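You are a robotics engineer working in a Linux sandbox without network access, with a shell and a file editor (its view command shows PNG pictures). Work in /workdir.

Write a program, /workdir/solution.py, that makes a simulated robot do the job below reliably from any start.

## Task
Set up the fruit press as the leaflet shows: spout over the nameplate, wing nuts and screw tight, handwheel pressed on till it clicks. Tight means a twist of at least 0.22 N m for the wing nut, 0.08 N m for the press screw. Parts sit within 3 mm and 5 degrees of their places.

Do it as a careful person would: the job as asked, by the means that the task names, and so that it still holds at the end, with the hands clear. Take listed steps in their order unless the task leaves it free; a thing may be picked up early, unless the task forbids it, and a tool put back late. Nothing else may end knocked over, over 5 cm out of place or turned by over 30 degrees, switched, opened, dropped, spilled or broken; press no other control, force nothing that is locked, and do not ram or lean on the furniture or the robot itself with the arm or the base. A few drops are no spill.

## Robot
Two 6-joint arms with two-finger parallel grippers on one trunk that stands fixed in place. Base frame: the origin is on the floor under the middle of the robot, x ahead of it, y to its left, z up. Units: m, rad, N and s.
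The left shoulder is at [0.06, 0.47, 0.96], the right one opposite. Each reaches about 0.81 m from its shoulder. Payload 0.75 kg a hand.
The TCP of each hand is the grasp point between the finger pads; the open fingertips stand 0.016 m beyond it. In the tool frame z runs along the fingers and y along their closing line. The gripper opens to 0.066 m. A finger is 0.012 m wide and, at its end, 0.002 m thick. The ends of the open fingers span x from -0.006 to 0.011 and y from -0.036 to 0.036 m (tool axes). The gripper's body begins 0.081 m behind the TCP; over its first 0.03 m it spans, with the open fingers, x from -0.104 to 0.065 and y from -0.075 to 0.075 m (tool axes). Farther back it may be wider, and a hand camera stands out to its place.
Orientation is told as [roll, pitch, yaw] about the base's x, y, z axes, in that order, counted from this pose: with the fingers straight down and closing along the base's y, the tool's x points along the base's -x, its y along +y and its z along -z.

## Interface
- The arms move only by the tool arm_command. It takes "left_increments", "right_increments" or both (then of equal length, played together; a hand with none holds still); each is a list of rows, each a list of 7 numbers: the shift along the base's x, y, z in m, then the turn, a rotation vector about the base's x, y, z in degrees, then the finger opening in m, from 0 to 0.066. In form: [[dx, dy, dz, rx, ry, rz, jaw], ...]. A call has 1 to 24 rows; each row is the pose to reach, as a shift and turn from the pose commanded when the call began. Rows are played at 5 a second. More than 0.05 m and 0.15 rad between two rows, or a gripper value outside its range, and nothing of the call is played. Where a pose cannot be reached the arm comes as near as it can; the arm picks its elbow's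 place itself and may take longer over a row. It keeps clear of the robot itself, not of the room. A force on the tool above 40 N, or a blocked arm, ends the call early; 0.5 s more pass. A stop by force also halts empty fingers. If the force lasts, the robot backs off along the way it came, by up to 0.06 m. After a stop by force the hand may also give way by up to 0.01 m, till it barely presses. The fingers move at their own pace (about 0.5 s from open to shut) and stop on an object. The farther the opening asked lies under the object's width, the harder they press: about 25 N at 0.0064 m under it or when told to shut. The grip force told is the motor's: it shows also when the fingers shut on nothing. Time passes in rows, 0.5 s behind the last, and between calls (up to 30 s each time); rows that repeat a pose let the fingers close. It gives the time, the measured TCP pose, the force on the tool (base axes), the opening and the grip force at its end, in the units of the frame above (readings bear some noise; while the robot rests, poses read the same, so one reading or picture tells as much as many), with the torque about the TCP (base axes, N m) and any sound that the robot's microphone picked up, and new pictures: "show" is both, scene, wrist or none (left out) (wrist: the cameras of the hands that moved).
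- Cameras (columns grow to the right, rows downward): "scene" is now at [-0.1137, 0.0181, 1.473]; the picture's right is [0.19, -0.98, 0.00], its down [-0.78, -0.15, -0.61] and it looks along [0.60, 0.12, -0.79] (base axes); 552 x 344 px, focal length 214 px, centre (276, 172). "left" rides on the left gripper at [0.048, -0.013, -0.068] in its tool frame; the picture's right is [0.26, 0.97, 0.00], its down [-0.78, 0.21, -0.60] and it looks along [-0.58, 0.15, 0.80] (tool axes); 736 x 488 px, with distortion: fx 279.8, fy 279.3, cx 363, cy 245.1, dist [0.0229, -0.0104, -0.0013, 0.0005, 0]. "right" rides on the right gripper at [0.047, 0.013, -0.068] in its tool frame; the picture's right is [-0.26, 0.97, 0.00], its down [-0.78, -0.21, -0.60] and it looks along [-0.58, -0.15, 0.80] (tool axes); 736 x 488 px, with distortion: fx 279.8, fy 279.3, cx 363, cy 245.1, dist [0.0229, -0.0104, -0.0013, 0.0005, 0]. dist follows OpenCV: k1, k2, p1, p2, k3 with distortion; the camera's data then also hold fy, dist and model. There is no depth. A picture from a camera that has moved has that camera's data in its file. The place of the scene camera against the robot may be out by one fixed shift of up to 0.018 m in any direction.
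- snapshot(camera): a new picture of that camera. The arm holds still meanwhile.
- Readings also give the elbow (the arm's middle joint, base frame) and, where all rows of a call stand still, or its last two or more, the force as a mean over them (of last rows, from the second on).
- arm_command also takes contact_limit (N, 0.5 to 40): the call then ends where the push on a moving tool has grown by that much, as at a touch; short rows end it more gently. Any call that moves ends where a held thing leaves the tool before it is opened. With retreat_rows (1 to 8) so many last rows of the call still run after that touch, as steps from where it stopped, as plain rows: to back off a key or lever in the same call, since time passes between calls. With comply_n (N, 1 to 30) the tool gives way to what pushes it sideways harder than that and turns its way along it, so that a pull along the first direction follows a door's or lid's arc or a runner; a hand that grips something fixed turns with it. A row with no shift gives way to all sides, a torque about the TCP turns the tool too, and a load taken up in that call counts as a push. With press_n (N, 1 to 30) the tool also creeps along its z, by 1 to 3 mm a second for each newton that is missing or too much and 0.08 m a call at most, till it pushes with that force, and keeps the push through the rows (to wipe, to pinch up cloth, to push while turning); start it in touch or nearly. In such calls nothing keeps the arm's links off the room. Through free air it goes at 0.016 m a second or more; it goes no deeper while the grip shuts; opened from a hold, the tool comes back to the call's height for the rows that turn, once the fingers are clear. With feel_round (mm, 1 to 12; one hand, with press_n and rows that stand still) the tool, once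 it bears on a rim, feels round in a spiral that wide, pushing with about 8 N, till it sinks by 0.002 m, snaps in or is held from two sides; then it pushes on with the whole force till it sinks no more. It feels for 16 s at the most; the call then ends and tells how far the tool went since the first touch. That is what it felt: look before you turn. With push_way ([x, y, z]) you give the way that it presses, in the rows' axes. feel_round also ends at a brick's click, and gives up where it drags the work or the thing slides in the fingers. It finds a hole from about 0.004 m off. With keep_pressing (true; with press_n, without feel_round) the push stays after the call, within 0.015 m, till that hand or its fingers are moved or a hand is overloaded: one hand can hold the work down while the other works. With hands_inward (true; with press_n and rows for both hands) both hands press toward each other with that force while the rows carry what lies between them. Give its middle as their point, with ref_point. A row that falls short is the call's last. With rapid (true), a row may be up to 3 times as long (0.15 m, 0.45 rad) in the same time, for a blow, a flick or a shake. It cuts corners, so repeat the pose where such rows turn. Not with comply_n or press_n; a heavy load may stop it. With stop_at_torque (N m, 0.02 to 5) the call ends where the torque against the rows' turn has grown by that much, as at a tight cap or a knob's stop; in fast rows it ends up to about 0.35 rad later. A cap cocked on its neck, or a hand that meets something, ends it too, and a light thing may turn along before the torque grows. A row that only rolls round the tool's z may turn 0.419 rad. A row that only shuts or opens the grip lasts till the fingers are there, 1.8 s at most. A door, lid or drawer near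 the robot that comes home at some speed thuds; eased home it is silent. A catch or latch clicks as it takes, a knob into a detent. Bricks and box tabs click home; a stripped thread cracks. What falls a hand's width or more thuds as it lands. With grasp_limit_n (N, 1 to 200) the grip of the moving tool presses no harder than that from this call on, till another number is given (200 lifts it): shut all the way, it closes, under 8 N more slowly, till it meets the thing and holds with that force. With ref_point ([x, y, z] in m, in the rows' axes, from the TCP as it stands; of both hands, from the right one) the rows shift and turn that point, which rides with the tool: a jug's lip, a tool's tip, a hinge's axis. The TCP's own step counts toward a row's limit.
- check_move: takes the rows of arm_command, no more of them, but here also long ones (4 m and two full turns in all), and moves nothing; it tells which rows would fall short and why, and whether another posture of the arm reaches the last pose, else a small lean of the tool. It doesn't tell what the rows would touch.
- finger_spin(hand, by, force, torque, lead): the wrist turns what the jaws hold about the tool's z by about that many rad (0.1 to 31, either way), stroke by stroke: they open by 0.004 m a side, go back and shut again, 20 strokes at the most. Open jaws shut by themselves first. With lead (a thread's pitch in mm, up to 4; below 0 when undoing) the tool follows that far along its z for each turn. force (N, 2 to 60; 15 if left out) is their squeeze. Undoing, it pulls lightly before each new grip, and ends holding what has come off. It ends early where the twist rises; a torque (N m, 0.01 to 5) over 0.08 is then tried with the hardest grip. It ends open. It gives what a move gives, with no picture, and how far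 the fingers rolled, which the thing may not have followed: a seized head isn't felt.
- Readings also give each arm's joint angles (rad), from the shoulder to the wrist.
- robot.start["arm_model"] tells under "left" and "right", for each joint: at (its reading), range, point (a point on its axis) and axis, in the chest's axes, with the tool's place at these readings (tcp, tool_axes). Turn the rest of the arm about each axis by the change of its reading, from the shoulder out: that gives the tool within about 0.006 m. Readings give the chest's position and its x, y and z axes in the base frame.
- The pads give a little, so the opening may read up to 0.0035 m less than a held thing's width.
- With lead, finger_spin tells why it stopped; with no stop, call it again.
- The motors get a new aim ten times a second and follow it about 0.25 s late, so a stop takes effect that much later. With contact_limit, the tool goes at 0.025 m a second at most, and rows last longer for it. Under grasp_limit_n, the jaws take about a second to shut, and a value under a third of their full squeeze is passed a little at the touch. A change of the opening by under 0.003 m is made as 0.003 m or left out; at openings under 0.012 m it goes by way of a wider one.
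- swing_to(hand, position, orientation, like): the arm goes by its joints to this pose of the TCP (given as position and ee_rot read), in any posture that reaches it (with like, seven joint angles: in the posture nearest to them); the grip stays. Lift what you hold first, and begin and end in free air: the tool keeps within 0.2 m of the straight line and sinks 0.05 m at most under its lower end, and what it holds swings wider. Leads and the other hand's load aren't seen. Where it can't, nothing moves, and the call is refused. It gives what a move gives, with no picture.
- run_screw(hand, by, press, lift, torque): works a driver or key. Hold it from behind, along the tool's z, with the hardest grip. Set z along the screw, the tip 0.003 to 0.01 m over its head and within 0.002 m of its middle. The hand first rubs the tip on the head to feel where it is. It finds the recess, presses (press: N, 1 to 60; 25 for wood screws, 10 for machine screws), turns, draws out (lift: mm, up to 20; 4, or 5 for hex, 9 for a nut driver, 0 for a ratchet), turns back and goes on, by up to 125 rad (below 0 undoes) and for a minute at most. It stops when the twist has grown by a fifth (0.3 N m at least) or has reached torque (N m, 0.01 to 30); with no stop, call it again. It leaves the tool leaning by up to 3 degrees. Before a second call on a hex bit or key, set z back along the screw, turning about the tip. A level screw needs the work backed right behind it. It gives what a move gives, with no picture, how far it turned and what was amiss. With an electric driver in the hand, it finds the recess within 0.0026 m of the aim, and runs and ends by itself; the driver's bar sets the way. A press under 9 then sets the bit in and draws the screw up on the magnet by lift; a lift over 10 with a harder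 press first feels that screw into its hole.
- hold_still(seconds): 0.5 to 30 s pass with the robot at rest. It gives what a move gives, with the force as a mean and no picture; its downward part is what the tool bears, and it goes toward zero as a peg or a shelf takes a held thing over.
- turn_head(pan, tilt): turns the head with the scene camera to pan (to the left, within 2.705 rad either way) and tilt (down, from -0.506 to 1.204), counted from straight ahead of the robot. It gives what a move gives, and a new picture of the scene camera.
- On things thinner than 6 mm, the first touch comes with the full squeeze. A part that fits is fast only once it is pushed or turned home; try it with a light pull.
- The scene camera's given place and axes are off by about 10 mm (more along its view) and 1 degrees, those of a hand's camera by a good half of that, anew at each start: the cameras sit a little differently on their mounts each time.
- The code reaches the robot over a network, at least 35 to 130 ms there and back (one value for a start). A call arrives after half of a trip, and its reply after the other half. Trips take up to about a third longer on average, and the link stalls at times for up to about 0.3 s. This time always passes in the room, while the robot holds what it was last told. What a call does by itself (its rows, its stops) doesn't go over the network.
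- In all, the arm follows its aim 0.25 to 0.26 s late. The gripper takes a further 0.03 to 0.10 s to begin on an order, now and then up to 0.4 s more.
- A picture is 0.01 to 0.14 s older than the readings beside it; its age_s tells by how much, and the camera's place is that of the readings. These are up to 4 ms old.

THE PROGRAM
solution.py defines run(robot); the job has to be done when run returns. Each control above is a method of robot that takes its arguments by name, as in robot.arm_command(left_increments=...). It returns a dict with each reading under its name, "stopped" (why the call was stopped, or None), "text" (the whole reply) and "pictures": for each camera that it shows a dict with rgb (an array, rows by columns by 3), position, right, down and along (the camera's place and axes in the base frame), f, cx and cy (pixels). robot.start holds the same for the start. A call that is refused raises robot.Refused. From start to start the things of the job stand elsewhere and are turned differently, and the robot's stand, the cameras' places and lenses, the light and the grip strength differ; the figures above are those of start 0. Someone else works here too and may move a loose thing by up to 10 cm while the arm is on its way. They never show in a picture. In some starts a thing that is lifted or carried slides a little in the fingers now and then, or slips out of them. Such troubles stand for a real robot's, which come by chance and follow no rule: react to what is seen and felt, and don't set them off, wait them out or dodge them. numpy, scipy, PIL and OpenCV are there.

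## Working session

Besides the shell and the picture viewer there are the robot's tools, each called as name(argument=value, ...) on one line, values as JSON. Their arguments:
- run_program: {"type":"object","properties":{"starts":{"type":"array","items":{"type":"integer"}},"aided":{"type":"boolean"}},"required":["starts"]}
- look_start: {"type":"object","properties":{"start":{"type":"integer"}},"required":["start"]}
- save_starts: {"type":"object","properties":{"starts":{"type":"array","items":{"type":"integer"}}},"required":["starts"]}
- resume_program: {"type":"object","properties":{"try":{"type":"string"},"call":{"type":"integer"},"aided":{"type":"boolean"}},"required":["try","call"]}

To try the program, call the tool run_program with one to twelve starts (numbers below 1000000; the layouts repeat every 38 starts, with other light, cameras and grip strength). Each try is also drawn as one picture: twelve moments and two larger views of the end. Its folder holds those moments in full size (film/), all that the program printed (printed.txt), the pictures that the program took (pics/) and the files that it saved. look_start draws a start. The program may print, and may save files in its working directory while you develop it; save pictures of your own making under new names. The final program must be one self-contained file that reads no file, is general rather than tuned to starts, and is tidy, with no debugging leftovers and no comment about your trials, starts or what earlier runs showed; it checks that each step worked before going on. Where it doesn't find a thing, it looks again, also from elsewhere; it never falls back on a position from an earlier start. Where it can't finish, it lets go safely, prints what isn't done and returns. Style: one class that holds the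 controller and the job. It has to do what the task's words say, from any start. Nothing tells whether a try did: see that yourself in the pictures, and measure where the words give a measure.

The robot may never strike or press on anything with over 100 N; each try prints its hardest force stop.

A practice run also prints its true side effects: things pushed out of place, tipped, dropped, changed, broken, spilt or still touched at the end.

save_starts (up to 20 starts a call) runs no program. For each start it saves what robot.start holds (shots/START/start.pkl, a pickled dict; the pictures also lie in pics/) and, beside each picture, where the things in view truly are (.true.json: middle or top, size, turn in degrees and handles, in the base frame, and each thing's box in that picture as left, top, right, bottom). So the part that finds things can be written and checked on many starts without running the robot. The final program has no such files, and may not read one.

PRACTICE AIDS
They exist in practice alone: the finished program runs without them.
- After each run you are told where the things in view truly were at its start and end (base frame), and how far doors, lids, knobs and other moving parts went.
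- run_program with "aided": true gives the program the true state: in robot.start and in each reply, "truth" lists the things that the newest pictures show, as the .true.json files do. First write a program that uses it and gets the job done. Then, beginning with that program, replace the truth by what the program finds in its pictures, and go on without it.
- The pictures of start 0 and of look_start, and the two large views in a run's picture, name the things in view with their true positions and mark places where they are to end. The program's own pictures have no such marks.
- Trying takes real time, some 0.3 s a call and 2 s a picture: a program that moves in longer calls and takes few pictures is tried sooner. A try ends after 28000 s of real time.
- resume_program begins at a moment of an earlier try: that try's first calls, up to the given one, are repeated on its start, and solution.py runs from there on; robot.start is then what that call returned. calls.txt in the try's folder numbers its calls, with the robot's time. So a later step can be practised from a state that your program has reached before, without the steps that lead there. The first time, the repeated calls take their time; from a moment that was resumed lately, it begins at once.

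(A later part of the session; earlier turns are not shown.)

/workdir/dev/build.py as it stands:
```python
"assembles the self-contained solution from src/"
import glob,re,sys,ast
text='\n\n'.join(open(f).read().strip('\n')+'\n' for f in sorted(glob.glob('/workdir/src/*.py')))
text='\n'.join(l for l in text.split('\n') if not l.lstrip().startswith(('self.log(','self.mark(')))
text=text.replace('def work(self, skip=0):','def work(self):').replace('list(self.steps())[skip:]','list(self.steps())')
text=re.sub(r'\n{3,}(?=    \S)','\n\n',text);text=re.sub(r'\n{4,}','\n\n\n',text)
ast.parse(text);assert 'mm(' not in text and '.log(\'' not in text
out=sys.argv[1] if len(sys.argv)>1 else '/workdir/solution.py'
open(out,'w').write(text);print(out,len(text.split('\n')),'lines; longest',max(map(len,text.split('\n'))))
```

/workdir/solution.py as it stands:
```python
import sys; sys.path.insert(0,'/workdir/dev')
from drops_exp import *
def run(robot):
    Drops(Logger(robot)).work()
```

run_program(starts=[304,305,307,310,312,314,317,320,323,326,329,336], aided=true)

```text
start 304: the program ran to its end; ended at 1338 s after 827 calls; force stops 0; side effects: press block is still touched; press plate was dropped, not set down; press beam was dropped, not set down; press wheel was dropped, not set down; picture: runs/043_start304/film.png
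truly, at the start (base frame, m): press base middle [0.58, 0.089, 0.833], turned -100.0 degrees; juice pan middle [0.633, 0.354, 0.752], turned 106.0 degrees; slatted basket middle [0.67, -0.123, 0.775], turned -87.0 degrees; apple pulp bag middle [0.675, -0.282, 0.77], turned 57.0 degrees; pressing plate middle [0.632, 0.524, 0.763], turned 24.0 degrees; thrust block middle [0.44, 0.34, 0.753], turned 38.0 degrees; press beam middle [0.412, 0.063, 0.752], turned -98.0 degrees; wing nut middle [0.43, 0.501, 0.75], turned -102.0 degrees; wing nut middle [0.482, -0.371, 0.75], turned -67.0 degrees; press screw middle [0.555, -0.255, 0.751], turned 173.0 degrees; handwheel middle [0.436, -0.142, 0.75], turned 169.0 degrees; screw holder middle [0.546, -0.175, 0.765], turned -90.0 degrees
truly, at the end (base frame, m): press base middle [0.419, 0.063, 0.833], turned -102.0 degrees; juice pan middle [0.405, 0.066, 0.782], turned -101.0 degrees; slatted basket middle [0.42, 0.064, 0.809], turned -106.0 degrees; apple pulp bag middle [0.419, 0.063, 0.804], turned 24.0 degrees; pressing plate middle [0.419, 0.063, 0.839], turned -29.0 degrees; press beam middle [0.478, 0.432, 0.752], turned -8.0 degrees; wing nut middle [0.466, 0.205, 0.75], turned 140.0 degrees; wing nut middle [0.398, -0.031, 0.93], turned 47.0 degrees; press screw middle [0.555, -0.255, 0.751], turned 173.0 degrees; handwheel middle [0.479, -0.219, 0.75], turned 129.0 degrees
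get block: not found: block
get block: not found: block
get nut1: there is no way to carry the nut1
get nut1: there is no way to carry the nut1
get nut2: not found: nut2
get nut2: not found: nut2

start 305: the program ran to its end; ended at 2533 s after 1334 calls; force stops 0; side effects: none; picture: runs/043_start305/film.png
truly, at the start (base frame, m): press base middle [0.517, -0.043, 0.833], turned -94.0 degrees; juice pan middle [0.581, 0.215, 0.752], turned -60.0 degrees; slatted basket middle [0.331, -0.384, 0.775], turned -169.0 degrees; apple pulp bag middle [0.566, -0.452, 0.77], turned -21.0 degrees; pressing plate middle [0.497, 0.391, 0.763], turned -71.0 degrees; thrust block middle [0.391, 0.279, 0.753], turned -103.0 degrees; press beam middle [0.352, 0.0, 0.752], turned -99.0 degrees; wing nut middle [0.365, 0.39, 0.75], turned -120.0 degrees; wing nut middle [0.592, -0.339, 0.75], turned 37.0 degrees; press screw middle [0.366, -0.217, 0.751], turned -87.0 degrees; handwheel middle [0.405, -0.501, 0.75], turned 62.0 degrees; screw holder middle [0.446, -0.325, 0.765], turned -90.0 degrees
truly, at the end (base frame, m): press base middle [0.385, -0.046, 0.833], turned -93.0 degrees; juice pan middle [0.371, -0.045, 0.782], turned -93.0 degrees; slatted basket middle [0.306, -0.16, 0.795], turned -134.0 degrees; apple pulp bag middle [0.566, -0.452, 0.77], turned -21.0 degrees; pressing plate middle [0.497, 0.391, 0.763], turned -71.0 degrees; thrust block middle [0.391, 0.279, 0.753], turned -103.0 degrees; press beam middle [0.386, 0.174, 0.752], turned -23.0 degrees; wing nut middle [0.365, 0.39, 0.75], turned -120.0 degrees; wing nut middle [0.592, -0.339, 0.75], turned 37.0 degrees; press screw middle [0.517, -0.38, 0.751], turned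 -158.0 degrees; handwheel middle [0.405, -0.501, 0.75], turned 62.0 degrees; screw holder middle [0.446, -0.325, 0.765], turned -90.0 degrees
put on the basket: not found: basket
put on the basket: not found: basket
put on the basket: not found: basket
get bag: not found: basket
get bag: not found: basket
get plate: not found: basket
get plate: not found: basket
get block: not found: basket
get block: not found: basket
get beam: not found: basket
get beam: not found: basket
get wheel: not found: basket
get wheel: not found: basket
get nut1: not found: basket
get nut1: not found: basket
get nut2: not found: basket
get nut2: not found: basket

start 307: the program ran to its end; ended at 2282 s after 1189 calls; force stops 0; side effects: none; picture: runs/043_start307/film.png
truly, at the start (base frame, m): press base middle [0.472, -0.047, 0.833], turned -94.0 degrees; juice pan middle [0.5, 0.214, 0.752], turned -94.0 degrees; slatted basket middle [0.543, -0.264, 0.775], turned -104.0 degrees; apple pulp bag middle [0.608, -0.479, 0.77], turned -80.0 degrees; pressing plate middle [0.306, 0.26, 0.763], turned -142.0 degrees; thrust block middle [0.513, 0.42, 0.753], turned 62.0 degrees; press beam middle [0.319, 0.003, 0.752], turned -87.0 degrees; wing nut middle [0.393, -0.245, 0.75], turned 50.0 degrees; wing nut middle [0.335, -0.397, 0.75], turned 137.0 degrees; press screw middle [0.279, -0.245, 0.751], turned 129.0 degrees; handwheel middle [0.315, -0.487, 0.75], turned -1.0 degrees; screw holder middle [0.396, -0.325, 0.765], turned -90.0 degrees; fruit press leaflet middle [0.765, -0.035, 0.873], turned -87.0 degrees
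truly, at the end (base frame, m): press base middle [0.407, -0.059, 0.833], turned -84.0 degrees; juice pan middle [0.392, -0.06, 0.782], turned -83.0 degrees; slatted basket middle [0.407, -0.06, 0.809], turned -146.0 degrees; apple pulp bag middle [0.408, -0.059, 0.817], turned -45.0 degrees; pressing plate middle [0.306, 0.26, 0.763], turned -142.0 degrees; thrust block middle [0.513, 0.42, 0.753], turned 62.0 degrees; press beam middle [0.526, 0.336, 0.752], turned -22.0 degrees; wing nut middle [0.393, -0.245, 0.75], turned 50.0 degrees; wing nut middle [0.335, -0.397, 0.75], turned 137.0 degrees; press screw middle [0.279, -0.245, 0.751], turned 129.0 degrees; handwheel middle [0.315, -0.487, 0.75], turned -1.0 degrees; screw holder middle [0.396, -0.325, 0.765], turned -90.0 degrees
put on the basket: the basket does not sit in its place
put on the bag: not found: bag
put on the bag: not found: bag
put on the bag: not found: bag
get plate: not found: bag
get plate: not found: bag
get block: not found: bag
get block: not found: bag
get beam: not found: bag
get beam: not found: bag
get wheel: not found: bag
get wheel: not found: bag
get nut1: not found: bag
get nut1: not found: bag
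get nut2: not found: bag
get nut2: not found: bag

start 310: the program ran to its end; ended at 2325 s after 1253 calls; force stops 0; side effects: none; picture: runs/043_start310/film.png
truly, at the start (base frame, m): press base middle [0.527, -0.024, 0.833], turned -101.0 degrees; juice pan middle [0.61, 0.246, 0.752], turned -177.0 degrees; slatted basket middle [0.569, -0.249, 0.775], turned 90.0 degrees; apple pulp bag middle [0.606, -0.43, 0.77], turned -103.0 degrees; pressing plate middle [0.444, 0.298, 0.763], turned 81.0 degrees; thrust block middle [0.374, 0.19, 0.753], turned 15.0 degrees; press beam middle [0.32, -0.032, 0.752], turned -76.0 degrees; wing nut middle [0.395, 0.115, 0.75], turned 94.0 degrees; wing nut middle [0.369, -0.303, 0.75], turned 106.0 degrees; press screw middle [0.501, -0.374, 0.751], turned -111.0 degrees; handwheel middle [0.313, -0.377, 0.75], turned 167.0 degrees; screw holder middle [0.446, -0.325, 0.765], turned -90.0 degrees
truly, at the end (base frame, m): press base middle [0.346, -0.088, 0.833], turned -94.0 degrees; juice pan middle [0.331, -0.087, 0.782], turned -93.0 degrees; slatted basket middle [0.345, -0.087, 0.809], turned 147.0 degrees; apple pulp bag middle [0.532, -0.154, 0.769], turned 177.0 degrees; pressing plate middle [0.444, 0.298, 0.763], turned 81.0 degrees; thrust block middle [0.374, 0.19, 0.753], turned 15.0 degrees; press beam middle [0.419, -0.437, 0.752], turned 180.0 degrees; wing nut middle [0.395, 0.115, 0.75], turned 94.0 degrees; wing nut middle [0.369, -0.303, 0.75], turned 106.0 degrees; press screw middle [0.501, -0.374, 0.751], turned -111.0 degrees; handwheel middle [0.313, -0.377, 0.75], turned 167.0 degrees; screw holder middle [0.446, -0.325, 0.765], turned -90.0 degrees
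put on the bag: not found: bag
put on the bag: not found: bag
put on the bag: not found: bag
get plate: not found: bag
get plate: not found: bag
get block: not found: bag
get block: not found: bag
get beam: not found: bag
get beam: not found: bag
get wheel: not found: bag
get wheel: not found: bag
get nut1: not found: bag
get nut1: not found: bag
get nut2: not found: bag
get nut2: not found: bag

start 312: the program ran to its end; ended at 1789 s after 1151 calls; force stops 0; side effects: none; picture: runs/043_start312/film.png
truly, at the start (base frame, m): press base middle [0.461, -0.066, 0.833], turned 73.0 degrees; juice pan middle [0.476, 0.267, 0.752], turned -38.0 degrees; slatted basket middle [0.523, -0.295, 0.775], turned 83.0 degrees; apple pulp bag middle [0.542, -0.502, 0.77], turned -175.0 degrees; pressing plate middle [0.317, 0.458, 0.763], turned 115.0 degrees; thrust block middle [0.235, 0.274, 0.753], turned 81.0 degrees; press beam middle [0.246, 0.073, 0.752], turned 123.0 degrees; wing nut middle [0.584, 0.117, 0.75], turned -38.0 degrees; wing nut middle [0.245, -0.198, 0.75], turned -82.0 degrees; press screw middle [0.223, -0.118, 0.751], turned -51.0 degrees; handwheel middle [0.332, -0.471, 0.75], turned -147.0 degrees; screw holder middle [0.346, -0.325, 0.765], turned -90.0 degrees; juice pitcher middle [0.752, -0.471, 0.815], turned -70.0 degrees; fruit press leaflet middle [0.733, 0.02, 0.873], turned -90.0 degrees
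truly, at the end (base frame, m): press base middle [0.363, -0.072, 0.833], turned 97.0 degrees; juice pan middle [0.379, -0.069, 0.782], turned 97.0 degrees; slatted basket middle [0.364, -0.071, 0.809], turned 135.0 degrees; apple pulp bag middle [0.364, -0.072, 0.804], turned -142.0 degrees; pressing plate middle [0.363, -0.071, 0.839], turned -148.0 degrees; thrust block middle [0.364, -0.072, 0.865], turned 147.0 degrees; press beam middle [0.364, -0.071, 0.902], turned -83.0 degrees; wing nut middle [0.367, -0.04, 0.916], turned 11.0 degrees; wing nut middle [0.565, -0.337, 0.75], turned -116.0 degrees; press screw middle [0.278, -0.268, 0.751], turned 58.0 degrees; handwheel middle [0.473, -0.567, 0.75], turned 152.0 degrees; screw holder middle [0.346, -0.325, 0.765], turned -90.0 degrees
get wheel: the hand was stopped
get nut1: not found: nut1
get nut1: not found: nut1
get nut2: not found: nut2
get nut2: not found: nut2

start 314: the program ran to its end; ended at 2681 s after 1453 calls; force stops 1, the hardest at 41 N; side effects: none; picture: runs/043_start314/film.png
truly, at the start (base frame, m): press base middle [0.6, 0.171, 0.833], turned -107.0 degrees; juice pan middle [0.619, 0.433, 0.752], turned -85.0 degrees; slatted basket middle [0.638, -0.076, 0.775], turned 79.0 degrees; apple pulp bag middle [0.405, -0.237, 0.77], turned -9.0 degrees; pressing plate middle [0.462, 0.443, 0.763], turned -80.0 degrees; thrust block middle [0.365, 0.397, 0.753], turned 101.0 degrees; press beam middle [0.386, 0.161, 0.752], turned -92.0 degrees; wing nut middle [0.497, 0.59, 0.75], turned 36.0 degrees; wing nut middle [0.402, -0.327, 0.75], turned 10.0 degrees; press screw middle [0.445, -0.049, 0.751], turned -171.0 degrees; handwheel middle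 [0.693, -0.209, 0.75], turned 72.0 degrees; screw holder middle [0.496, -0.175, 0.765], turned -90.0 degrees
truly, at the end (base frame, m): press base middle [0.37, 0.025, 0.833], turned -75.0 degrees; juice pan middle [0.356, 0.021, 0.782], turned -75.0 degrees; slatted basket middle [0.504, -0.065, 0.791], turned 170.0 degrees; apple pulp bag middle [0.405, -0.237, 0.77], turned -9.0 degrees; pressing plate middle [0.462, 0.443, 0.763], turned -80.0 degrees; thrust block middle [0.365, 0.397, 0.753], turned 101.0 degrees; press beam middle [0.491, 0.534, 0.752], turned -1.0 degrees; wing nut middle [0.417, 0.18, 0.749], turned 169.0 degrees; press screw middle [0.531, -0.292, 0.751], turned 180.0 degrees; handwheel middle [0.588, -0.151, 0.75], turned 131.0 degrees
put on the basket: not found: basket
put on the basket: not found: basket
put on the basket: not found: basket
get bag: not found: basket
get bag: not found: basket
get plate: not found: basket
get plate: not found: basket
get block: not found: basket
get block: not found: basket
get beam: not found: basket
get beam: not found: basket
get wheel: not found: basket
get nut1: the hand was stopped
get nut1: not found: nut1
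get nut1: not found: nut1
get nut2: there is no way to carry the nut2
get nut2: there is no way to carry the nut2

start 317: the program ran to its end; ended at 2368 s after 1221 calls; force stops 0; side effects: none; picture: runs/043_start317/film.png
truly, at the start (base frame, m): press base middle [0.499, -0.028, 0.833], turned -86.0 degrees; juice pan middle [0.528, 0.244, 0.752], turned -106.0 degrees; slatted basket middle [0.538, -0.287, 0.775], turned 83.0 degrees; apple pulp bag middle [0.459, -0.436, 0.77], turned 21.0 degrees; pressing plate middle [0.443, 0.45, 0.763], turned -86.0 degrees; thrust block middle [0.277, 0.163, 0.753], turned 86.0 degrees; press beam middle [0.258, -0.159, 0.752], turned -88.0 degrees; wing nut middle [0.37, 0.097, 0.75], turned 21.0 degrees; wing nut middle [0.268, -0.328, 0.75], turned -99.0 degrees; press screw middle [0.35, -0.149, 0.751], turned -14.0 degrees; handwheel middle [0.608, -0.429, 0.75], turned -166.0 degrees; screw holder middle [0.396, -0.325, 0.765], turned -90.0 degrees; fruit press leaflet middle [0.736, -0.107, 0.873], turned -91.0 degrees
truly, at the end (base frame, m): press base middle [0.382, -0.076, 0.833], turned -88.0 degrees; juice pan middle [0.367, -0.076, 0.782], turned -88.0 degrees; slatted basket middle [0.382, -0.075, 0.809], turned 129.0 degrees; apple pulp bag middle [0.524, -0.42, 0.77], turned 17.0 degrees; pressing plate middle [0.443, 0.45, 0.763], turned -86.0 degrees; thrust block middle [0.277, 0.163, 0.753], turned 86.0 degrees; press beam middle [0.258, -0.159, 0.752], turned -88.0 degrees; wing nut middle [0.268, -0.328, 0.75], turned -99.0 degrees; press screw middle [0.376, -0.401, 0.751], turned 23.0 degrees; handwheel middle [0.608, -0.429, 0.75], turned -166.0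 degrees; screw holder middle [0.396, -0.325, 0.765], turned -90.0 degrees
put on the basket: not found: basket
put on the basket: not found: basket
put on the basket: not found: basket
get bag: not found: basket
get bag: not found: basket
get plate: not found: basket
get plate: not found: basket
get block: not found: basket
get block: not found: basket
get beam: not found: basket
get beam: not found: basket
get wheel: not found: basket
get wheel: not found: basket
get nut1: not found: basket
get nut1: not found: basket
get nut2: not found: basket
get nut2: not found: basket

start 320: the program ran to its end; ended at 1733 s after 1045 calls; force stops 0; side effects: press wheel on the floor; picture: runs/043_start320/film.png
truly, at the start (base frame, m): press base middle [0.466, 0.028, 0.833], turned -91.0 degrees; juice pan middle [0.574, 0.345, 0.752], turned 2.0 degrees; slatted basket middle [0.618, -0.191, 0.775], turned 106.0 degrees; apple pulp bag middle [0.646, -0.415, 0.77], turned 122.0 degrees; pressing plate middle [0.441, 0.507, 0.763], turned -134.0 degrees; thrust block middle [0.453, 0.241, 0.753], turned 67.0 degrees; press beam middle [0.333, 0.062, 0.752], turned 94.0 degrees; wing nut middle [0.399, -0.144, 0.75], turned -135.0 degrees; wing nut middle [0.606, 0.049, 0.75], turned -29.0 degrees; press screw middle [0.444, -0.398, 0.751], turned -164.0 degrees; handwheel middle [0.368, -0.231, 0.75], turned 56.0 degrees; screw holder middle [0.446, -0.275, 0.765], turned -90.0 degrees
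truly, at the end (base frame, m): press base middle [0.336, 0.038, 0.833], turned -91.0 degrees; juice pan middle [0.32, 0.038, 0.782], turned -91.0 degrees; slatted basket middle [0.335, 0.038, 0.809], turned 117.0 degrees; apple pulp bag middle [0.336, 0.036, 0.804], turned -163.0 degrees; pressing plate middle [0.336, 0.038, 0.839], turned 148.0 degrees; thrust block middle [0.407, 0.123, 0.783], turned 36.0 degrees; press beam middle [0.435, 0.341, 0.752], turned 136.0 degrees; wing nut middle [0.388, -0.404, 0.749], turned 135.0 degrees; press screw middle [0.444, -0.398, 0.751], turned -164.0 degrees; screw holder middle [0.446, -0.275, 0.765], turned -90.0 degrees
get block: not found: block
get block: not found: block
get wheel: not found: wheel
get wheel: not found: wheel
get nut1: not found: nut1
get nut1: not found: nut1
get nut2: not found: nut2
get nut2: not found: nut2

start 323: the program ran to its end; ended at 2418 s after 1263 calls; force stops 0; side effects: none; picture: runs/043_start323/film.png
truly, at the start (base frame, m): press base middle [0.517, 0.009, 0.833], turned -96.0 degrees; juice pan middle [0.54, 0.262, 0.752], turned -167.0 degrees; slatted basket middle [0.32, -0.436, 0.775], turned 76.0 degrees; apple pulp bag middle [0.629, -0.44, 0.77], turned 105.0 degrees; pressing plate middle [0.515, 0.446, 0.763], turned 83.0 degrees; thrust block middle [0.362, 0.278, 0.753], turned 60.0 degrees; press beam middle [0.272, 0.129, 0.752], turned -84.0 degrees; wing nut middle [0.363, 0.171, 0.75], turned 66.0 degrees; wing nut middle [0.355, -0.05, 0.75], turned 71.0 degrees; press screw middle [0.269, -0.242, 0.751], turned -116.0 degrees; handwheel middle [0.532, -0.542, 0.75], turned -107.0 degrees; screw holder middle [0.296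, -0.274, 0.765], turned -129.0 degrees
truly, at the end (base frame, m): press base middle [0.411, -0.054, 0.833], turned -83.0 degrees; juice pan middle [0.396, -0.055, 0.782], turned -83.0 degrees; slatted basket middle [0.418, -0.173, 0.812], turned 143.0 degrees; apple pulp bag middle [0.629, -0.44, 0.77], turned 105.0 degrees; pressing plate middle [0.515, 0.446, 0.763], turned 83.0 degrees; thrust block middle [0.362, 0.278, 0.753], turned 60.0 degrees; press beam middle [0.352, 0.361, 0.752], turned -22.0 degrees; wing nut middle [0.363, 0.171, 0.75], turned 66.0 degrees; wing nut middle [0.438, -0.253, 0.75], turned 22.0 degrees; press screw middle [0.269, -0.242, 0.751], turned -116.0 degrees; handwheel middle [0.532, -0.542, 0.75], turned -107.0 degrees; screw holder middle [0.296, -0.274, 0.765], turned -129.0 degrees
put on the basket: not found: basket
put on the basket: not found: basket
put on the basket: not found: basket
get bag: not found: basket
get bag: not found: basket
get plate: not found: basket
get plate: not found: basket
get block: not found: basket
get block: not found: basket
get beam: not found: basket
get beam: not found: basket
get wheel: not found: basket
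get wheel: not found: basket
get nut1: not found: basket
get nut1: not found: basket
get nut2: not found: basket
get nut2: not found: basket

start 326: the program ran to its end; ended at 2597 s after 1328 calls; force stops 0; side effects: none; picture: runs/043_start326/film.png
truly, at the start (base frame, m): press base middle [0.453, 0.082, 0.833], turned -91.0 degrees; juice pan middle [0.517, 0.391, 0.752], turned 110.0 degrees; slatted basket middle [0.29, -0.152, 0.775], turned -172.0 degrees; apple pulp bag middle [0.566, -0.16, 0.77], turned 98.0 degrees; pressing plate middle [0.318, 0.357, 0.763], turned -128.0 degrees; thrust block middle [0.597, 0.251, 0.753], turned -106.0 degrees; press beam middle [0.58, 0.055, 0.752], turned 92.0 degrees; wing nut middle [0.402, 0.255, 0.75], turned 171.0 degrees; wing nut middle [0.303, 0.039, 0.75], turned -100.0 degrees; press screw middle [0.353, -0.371, 0.751], turned 83.0 degrees; handwheel middle [0.456, -0.398, 0.75], turned -167.0 degrees; screw holder middle [0.396, -0.225, 0.765], turned -90.0 degrees; fruit press leaflet middle [0.74, 0.056, 0.873], turned -90.0 degrees
truly, at the end (base frame, m): press base middle [0.334, 0.046, 0.833], turned -90.0 degrees; juice pan middle [0.319, 0.047, 0.782], turned -91.0 degrees; slatted basket middle [0.334, 0.046, 0.809], turned -119.0 degrees; apple pulp bag middle [0.529, -0.011, 0.769], turned 29.0 degrees; pressing plate middle [0.318, 0.357, 0.763], turned -128.0 degrees; thrust block middle [0.597, 0.251, 0.753], turned -106.0 degrees; press beam middle [0.58, 0.055, 0.752], turned 92.0 degrees; wing nut middle [0.402, 0.255, 0.75], turned 171.0 degrees; wing nut middle [0.508, 0.265, 0.75], turned -22.0 degrees; press screw middle [0.353, -0.371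, 0.751], turned 83.0 degrees; handwheel middle [0.456, -0.398, 0.75], turned -167.0 degrees; screw holder middle [0.396, -0.225, 0.765], turned -90.0 degrees
put on the bag: not found: bag
put on the bag: not found: bag
put on the bag: not found: bag
get plate: not found: bag
get plate: not found: bag
get block: not found: bag
get block: not found: bag
get beam: not found: bag
get beam: not found: bag
get wheel: not found: bag
get wheel: not found: bag
get nut1: not found: bag
get nut1: not found: bag
get nut2: not found: bag
get nut2: not found: bag

start 329: the program ran to its end; ended at 2340 s after 1217 calls; force stops 0; side effects: none; picture: runs/043_start329/film.png
truly, at the start (base frame, m): press base middle [0.425, -0.075, 0.833], turned -95.0 degrees; juice pan middle [0.485, 0.218, 0.752], turned -99.0 degrees; slatted basket middle [0.496, -0.316, 0.775], turned -65.0 degrees; apple pulp bag middle [0.304, -0.56, 0.77], turned -78.0 degrees; pressing plate middle [0.295, 0.404, 0.763], turned -40.0 degrees; thrust block middle [0.339, 0.179, 0.753], turned -141.0 degrees; press beam middle [0.246, -0.101, 0.752], turned -113.0 degrees; wing nut middle [0.227, 0.085, 0.75], turned -32.0 degrees; wing nut middle [0.559, -0.082, 0.75], turned 126.0 degrees; press screw middle [0.282, -0.401, 0.751], turned 75.0 degrees; handwheel middle [0.264, -0.282, 0.75], turned -110.0 degrees; screw holder middle [0.346, -0.375, 0.765], turned -90.0 degrees; fruit press leaflet middle [0.717, -0.073, 0.873], turned -93.0 degrees
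truly, at the end (base frame, m): press base middle [0.407, -0.042, 0.833], turned -103.0 degrees; juice pan middle [0.392, -0.038, 0.782], turned -103.0 degrees; slatted basket middle [0.416, -0.034, 0.813], turned -11.0 degrees; apple pulp bag middle [0.304, -0.56, 0.77], turned -78.0 degrees; pressing plate middle [0.295, 0.404, 0.763], turned -40.0 degrees; thrust block middle [0.339, 0.179, 0.753], turned -141.0 degrees; press beam middle [0.246, -0.101, 0.752], turned -113.0 degrees; wing nut middle [0.227, 0.085, 0.75], turned -32.0 degrees; wing nut middle [0.533, -0.57, 0.75], turned 157.0 degrees; press screw middle [0.282, -0.401, 0.751], turned 75.0 degrees; handwheel middle [0.264, -0.282, 0.75], turned -110.0 degrees; screw holder middle [0.346, -0.375, 0.765], turned -90.0 degrees
put on the basket: not found: basket
put on the basket: not found: basket
put on the basket: not found: basket
get bag: not found: basket
get bag: not found: basket
get plate: not found: basket
get plate: not found: basket
get block: not found: basket
get block: not found: basket
get beam: not found: basket
get beam: not found: basket
get wheel: not found: basket
get wheel: not found: basket
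get nut1: not found: basket
get nut1: not found: basket
get nut2: not found: basket
get nut2: not found: basket

start 336: the program ran to its end; ended at 1536 s after 1050 calls; force stops 0; side effects: none; picture: runs/043_start336/film.png
truly, at the start (base frame, m): press base middle [0.486, -0.018, 0.833], turned -146.0 degrees; juice pan middle [0.517, 0.256, 0.752], turned -126.0 degrees; slatted basket middle [0.54, -0.305, 0.775], turned 73.0 degrees; apple pulp bag middle [0.548, -0.447, 0.77], turned -42.0 degrees; pressing plate middle [0.312, 0.347, 0.763], turned 74.0 degrees; thrust block middle [0.352, 0.218, 0.753], turned 9.0 degrees; press beam middle [0.266, 0.02, 0.752], turned 109.0 degrees; wing nut middle [0.408, 0.421, 0.75], turned -129.0 degrees; wing nut middle [0.322, -0.251, 0.75], turned 173.0 degrees; press screw middle [0.317, -0.35, 0.751], turned 68.0 degrees; handwheel middle [0.434, -0.442, 0.75], turned -125.0 degrees; screw holder middle [0.396, -0.325, 0.765], turned -90.0 degrees
truly, at the end (base frame, m): press base middle [0.39, -0.051, 0.833], turned -89.0 degrees; juice pan middle [0.375, -0.051, 0.782], turned -89.0 degrees; slatted basket middle [0.39, -0.051, 0.809], turned 39.0 degrees; apple pulp bag middle [0.389, -0.051, 0.804], turned -17.0 degrees; pressing plate middle [0.389, -0.051, 0.839], turned -65.0 degrees; thrust block middle [0.39, -0.052, 0.865], turned -106.0 degrees; press beam middle [0.39, -0.052, 0.902], turned -89.0 degrees; wing nut middle [0.615, -0.283, 0.749], turned -148.0 degrees; wing nut middle [0.42, -0.405, 0.75], turned 65.0 degrees; press screw middle [0.317, -0.35, 0.751], turned 68.0 degrees; handwheel middle [0.564, -0.457, 0.75], turned -57.0 degrees; screw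 holder middle [0.396, -0.325, 0.765], turned -90.0 degrees
put on the block: the hand was stopped
get nut2: not found: nut2
get nut2: not found: nut2
```

```bash
cd /workdir/runs; for d in 043_*; do echo "== $d"; grep -E "DROP|RIGHT|OUT|PIC" $d/dev.txt | grep -v "PIC" | awk '!/OUT/ || !seen++' | cut -c1-150; done
```

```text
== 043_start304
185 DROP basket slip [0.45 0.06 0.92] [([0.55, -0.052, 0.775], 0)]
243 DROP bag slip [0.44 0.04 0.97] [([0.525, -0.014, 0.77], 0)]
323 DROP plate slip [0.44 0.17 0.99] [([0.498, 0.236, 0.763], 0)]
385 DROP block slip [0.42 0.05 0.92] [([0.062, 0.111, 0.153], 180)]
505 OUT block []
520 DROP beam slip [0.5  0.35 0.96] [([0.476, 0.432, 0.752], 0)]
581 DROP wheel slip [ 0.46 -0.09  0.98] [([0.437, -0.138, 0.75], 0)]
609 DROP wheel toss [ 0.41 -0.2   0.85] [([0.412, -0.139, 0.75], 0)]
636 DROP wheel toss [ 0.41 -0.2   0.85] [([0.478, -0.221, 0.75], 0)]
698 DROP nut1 slip [0.44 0.16 1.01] [([0.466, 0.205, 0.75], 0), ([0.482, -0.371, 0.75], 0)]
734 DROP nut2 slip [ 0.4  -0.04  0.98] [([0.466, 0.205, 0.75], 0), ([0.398, -0.031, 0.93], 24)]
== 043_start305
202 DROP basket slip [ 0.41 -0.08  0.97] [([0.306, -0.16, 0.795], 27)]
526 OUT bag [([0.566, -0.452, 0.77], 0)]
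== 043_start307
152 DROP basket slip [ 0.43 -0.09  1.05] []
255 DROP bag slip [ 0.41 -0.06  0.94] [([0.408, -0.059, 0.817], 32)]
562 OUT plate [([0.306, 0.26, 0.763], 0)]
== 043_start310
231 DROP basket slip [ 0.49 -0.19  0.88] [([0.506, -0.226, 0.775], 0)]
285 DROP bag slip [ 0.35 -0.08  0.94] [([0.532, -0.154, 0.769], 141)]
598 OUT plate [([0.444, 0.298, 0.763], 0)]
== 043_start312
191 DROP basket slip [ 0.53 -0.31  0.99] [([0.539, -0.304, 0.775], 0)]
249 DROP bag slip [ 0.44 -0.14  0.98] [([0.487, -0.224, 0.77], 0)]
316 DROP plate slip [0.42 0.23 0.91] [([0.417, 0.269, 0.763], 0)]
384 DROP block slip [0.32 0.07 1.  ] [([0.33, 0.124, 0.753], 180)]
392 RIGHT block left 17.1 [180.  72.] [0.44 0.45]
426 RIGHT block left 12.0 [95. 18.] [0.38 0.39]
469 DROP block toss [0.48 0.21 0.86] [([0.557, 0.241, 0.753], 0)]
496 DROP block toss [0.49 0.24 0.85] [([0.496, 0.236, 0.765], 93)]
510 RIGHT block left 11.9 [94. 18.] [0.38 0.37]
582 DROP beam slip [0.38 0.18 0.94] [([0.384, 0.183, 0.752], 0)]
654 DROP wheel slip [ 0.39 -0.41  0.92] [([0.335, -0.474, 0.75], 0)]
678 DROP wheel toss [ 0.5  -0.45  0.84] [([0.523, -0.426, 0.75], 0)]
701 DROP wheel toss [ 0.5  -0.45  0.86] [([0.545, -0.37, 0.75], 180)]
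709 RIGHT wheel right 17.0 [180.  72.] [ 0.42 -0.48]
837 DROP nut1 slip [ 0.37 -0.08  0.97] [([0.367, -0.04, 0.916], 0), ([0.245, -0.198, 0.75], 0)]
934 OUT nut1 [([0.367, -0.04, 0.916], 0), ([0.245, -0.198, 0.75], 0)]
987 DROP nut2 slip [ 0.46 -0.08  0.94] [([0.367, -0.04, 0.916], 0), ([0.51, -0.159, 0.75], 0)]
1016 DROP nut2 toss [ 0.53 -0.41  0.82] [([0.367, -0.04, 0.916], 0), ([0.565, -0.337, 0.75], 180)]
== 043_start314
273 DROP basket slip [ 0.38 -0.05  1.02] [([0.521, -0.092, 0.79], 19)]
558 OUT bag [([0.405, -0.237, 0.77], 0)]
1067 DROP wheel slip [ 0.6 -0.1  0.9] [([0.646, -0.142, 0.75], 0)]
1095 DROP wheel toss [ 0.59 -0.22  0.87] [([0.59, -0.221, 0.75], 180)]
1105 RIGHT wheel right 17.5 [180.  72.] [ 0.65 -0.32]
1155 DROP wheel toss [ 0.59 -0.22  0.87] [([0.587, -0.151, 0.75], 0)]
1234 DROP nut1 slip [0.46 0.23 0.94] [([0.417, 0.18, 0.749], 90), ([0.402, -0.327, 0.75], 0)]
1374 DROP nut2 slip [ 0.42 -0.1   0.99] [([0.417, 0.18, 0.749], 90), ([0.448, -0.171, 0.75], 0)]
1427 DROP nut2 toss [ 0.37 -0.16  0.86] [([0.417, 0.18, 0.749], 90), ([0.498, -0.136, 0.75], 0)]
== 043_start317
179 DROP basket slip [ 0.42 -0.1   0.89] [([0.382, -0.075, 0.809], 0)]
478 OUT bag [([0.524, -0.42, 0.77], 0)]
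== 043_start320
200 DROP basket slip [ 0.52 -0.1   0.86] [([0.601, -0.188, 0.775], 0)]
261 DROP bag slip [ 0.63 -0.31  0.89] [([0.644, -0.412, 0.77], 0)]
332 DROP plate slip [0.48 0.26 0.9 ] [([0.504, 0.342, 0.772], 13)]
387 DROP block slip [0.35 0.06 0.92] [([0.407, 0.123, 0.783], 0)]
523 OUT block [([0.407, 0.123, 0.783], 0)]
540 DROP beam slip [0.44 0.26 0.88] [([0.435, 0.341, 0.752], 0)]
597 DROP wheel slip [0.33 0.04 1.  ] [([0.927, -1.897, 0.028], 90)]
749 DROP nut1 slip [ 0.39 -0.42  0.91] [([0.388, -0.404, 0.749], 90), ([0.606, 0.049, 0.75], 0)]
887 DROP nut2 slip [0.55 0.1  0.93] [([0.388, -0.404, 0.749], 90), ([0.572, 0.079, 0.75], 0)]
913 DROP nut2 toss [0.59 0.52 0.83] [([0.388, -0.404, 0.749], 90), ([0.638, 0.552, 0.75], 180)]
== 043_start323
199 DROP basket slip [ 0.44 -0.12  1.06] [([0.418, -0.173, 0.812], 21)]
493 OUT bag [([0.629, -0.44, 0.77], 0)]
== 043_start326
215 DROP basket slip [ 0.55 -0.26  0.88] [([0.576, -0.397, 0.775], 0)]
277 DROP bag slip [0.35 0.03 0.95] [([0.529, -0.011, 0.769], 141)]
619 OUT plate [([0.318, 0.357, 0.763], 0)]
== 043_start329
129 DROP basket slip [ 0.43 -0.08  0.94] [([0.416, -0.034, 0.813], 4)]
432 OUT bag [([0.304, -0.56, 0.77], 0)]
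== 043_start336
196 DROP basket slip [ 0.53 -0.26  1.  ] [([0.695, -0.441, 0.775], 180)]
256 DROP bag slip [ 0.51 -0.21  0.94] [([0.54, -0.299, 0.77], 0)]
323 DROP plate slip [0.38 0.13 0.97] [([0.376, 0.144, 0.763], 0)]
385 DROP block slip [0.37 0.15 0.97] [([0.39, 0.188, 0.753], 0)]
412 DROP block toss [0.47 0.32 0.83] [([0.47, 0.303, 0.753], 0)]
439 DROP block toss [0.47 0.32 0.83] [([0.476, 0.302, 0.753], 0)]
522 DROP beam slip [0.29 0.2  0.92] [([0.277, 0.213, 0.752], 0)]
599 DROP wheel slip [ 0.49 -0.36  0.9 ] [([0.533, -0.431, 0.75], 180)]
607 RIGHT wheel right 17.0 [180.  72.] [ 0.39 -0.44]
649 DROP wheel toss [ 0.53 -0.41  0.84] [([0.514, -0.453, 0.75], 180)]
657 RIGHT wheel right 17.0 [180.  72.] [ 0.39 -0.46]
699 DROP wheel toss [ 0.53 -0.41  0.83] [([0.561, -0.457, 0.75], 0)]
756 DROP nut1 slip [ 0.26 -0.29  0.88] [([0.312, -0.257, 0.75], 0)]
779 DROP nut1 slip [ 0.29 -0.24  0.92] [([0.243, -0.296, 0.75], 0)]
803 DROP nut1 toss [ 0.41 -0.43  0.83] [([0.418, -0.405, 0.75], 0)]
886 DROP nut2 slip [ 0.26 -0.06  0.93] [([0.245, -0.007, 0.75], 0), ([0.42, -0.405, 0.75], 0)]
935 DROP nut2 toss [ 0.57 -0.34  0.83] [([0.615, -0.283, 0.749], 90), ([0.42, -0.405, 0.75], 0)]
1043 OUT nut2 [([0.615, -0.283, 0.749], 90), ([0.42, -0.405, 0.75], 0)]
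```

```bash
cd /workdir; python3 dev/build.py && cp solution.py data/sol044.py && grep -n "open(\|truth\|pickle" solution.py; python3 -c "import solution"
```

```text
/workdir/solution.py 2130 lines; longest 137
```

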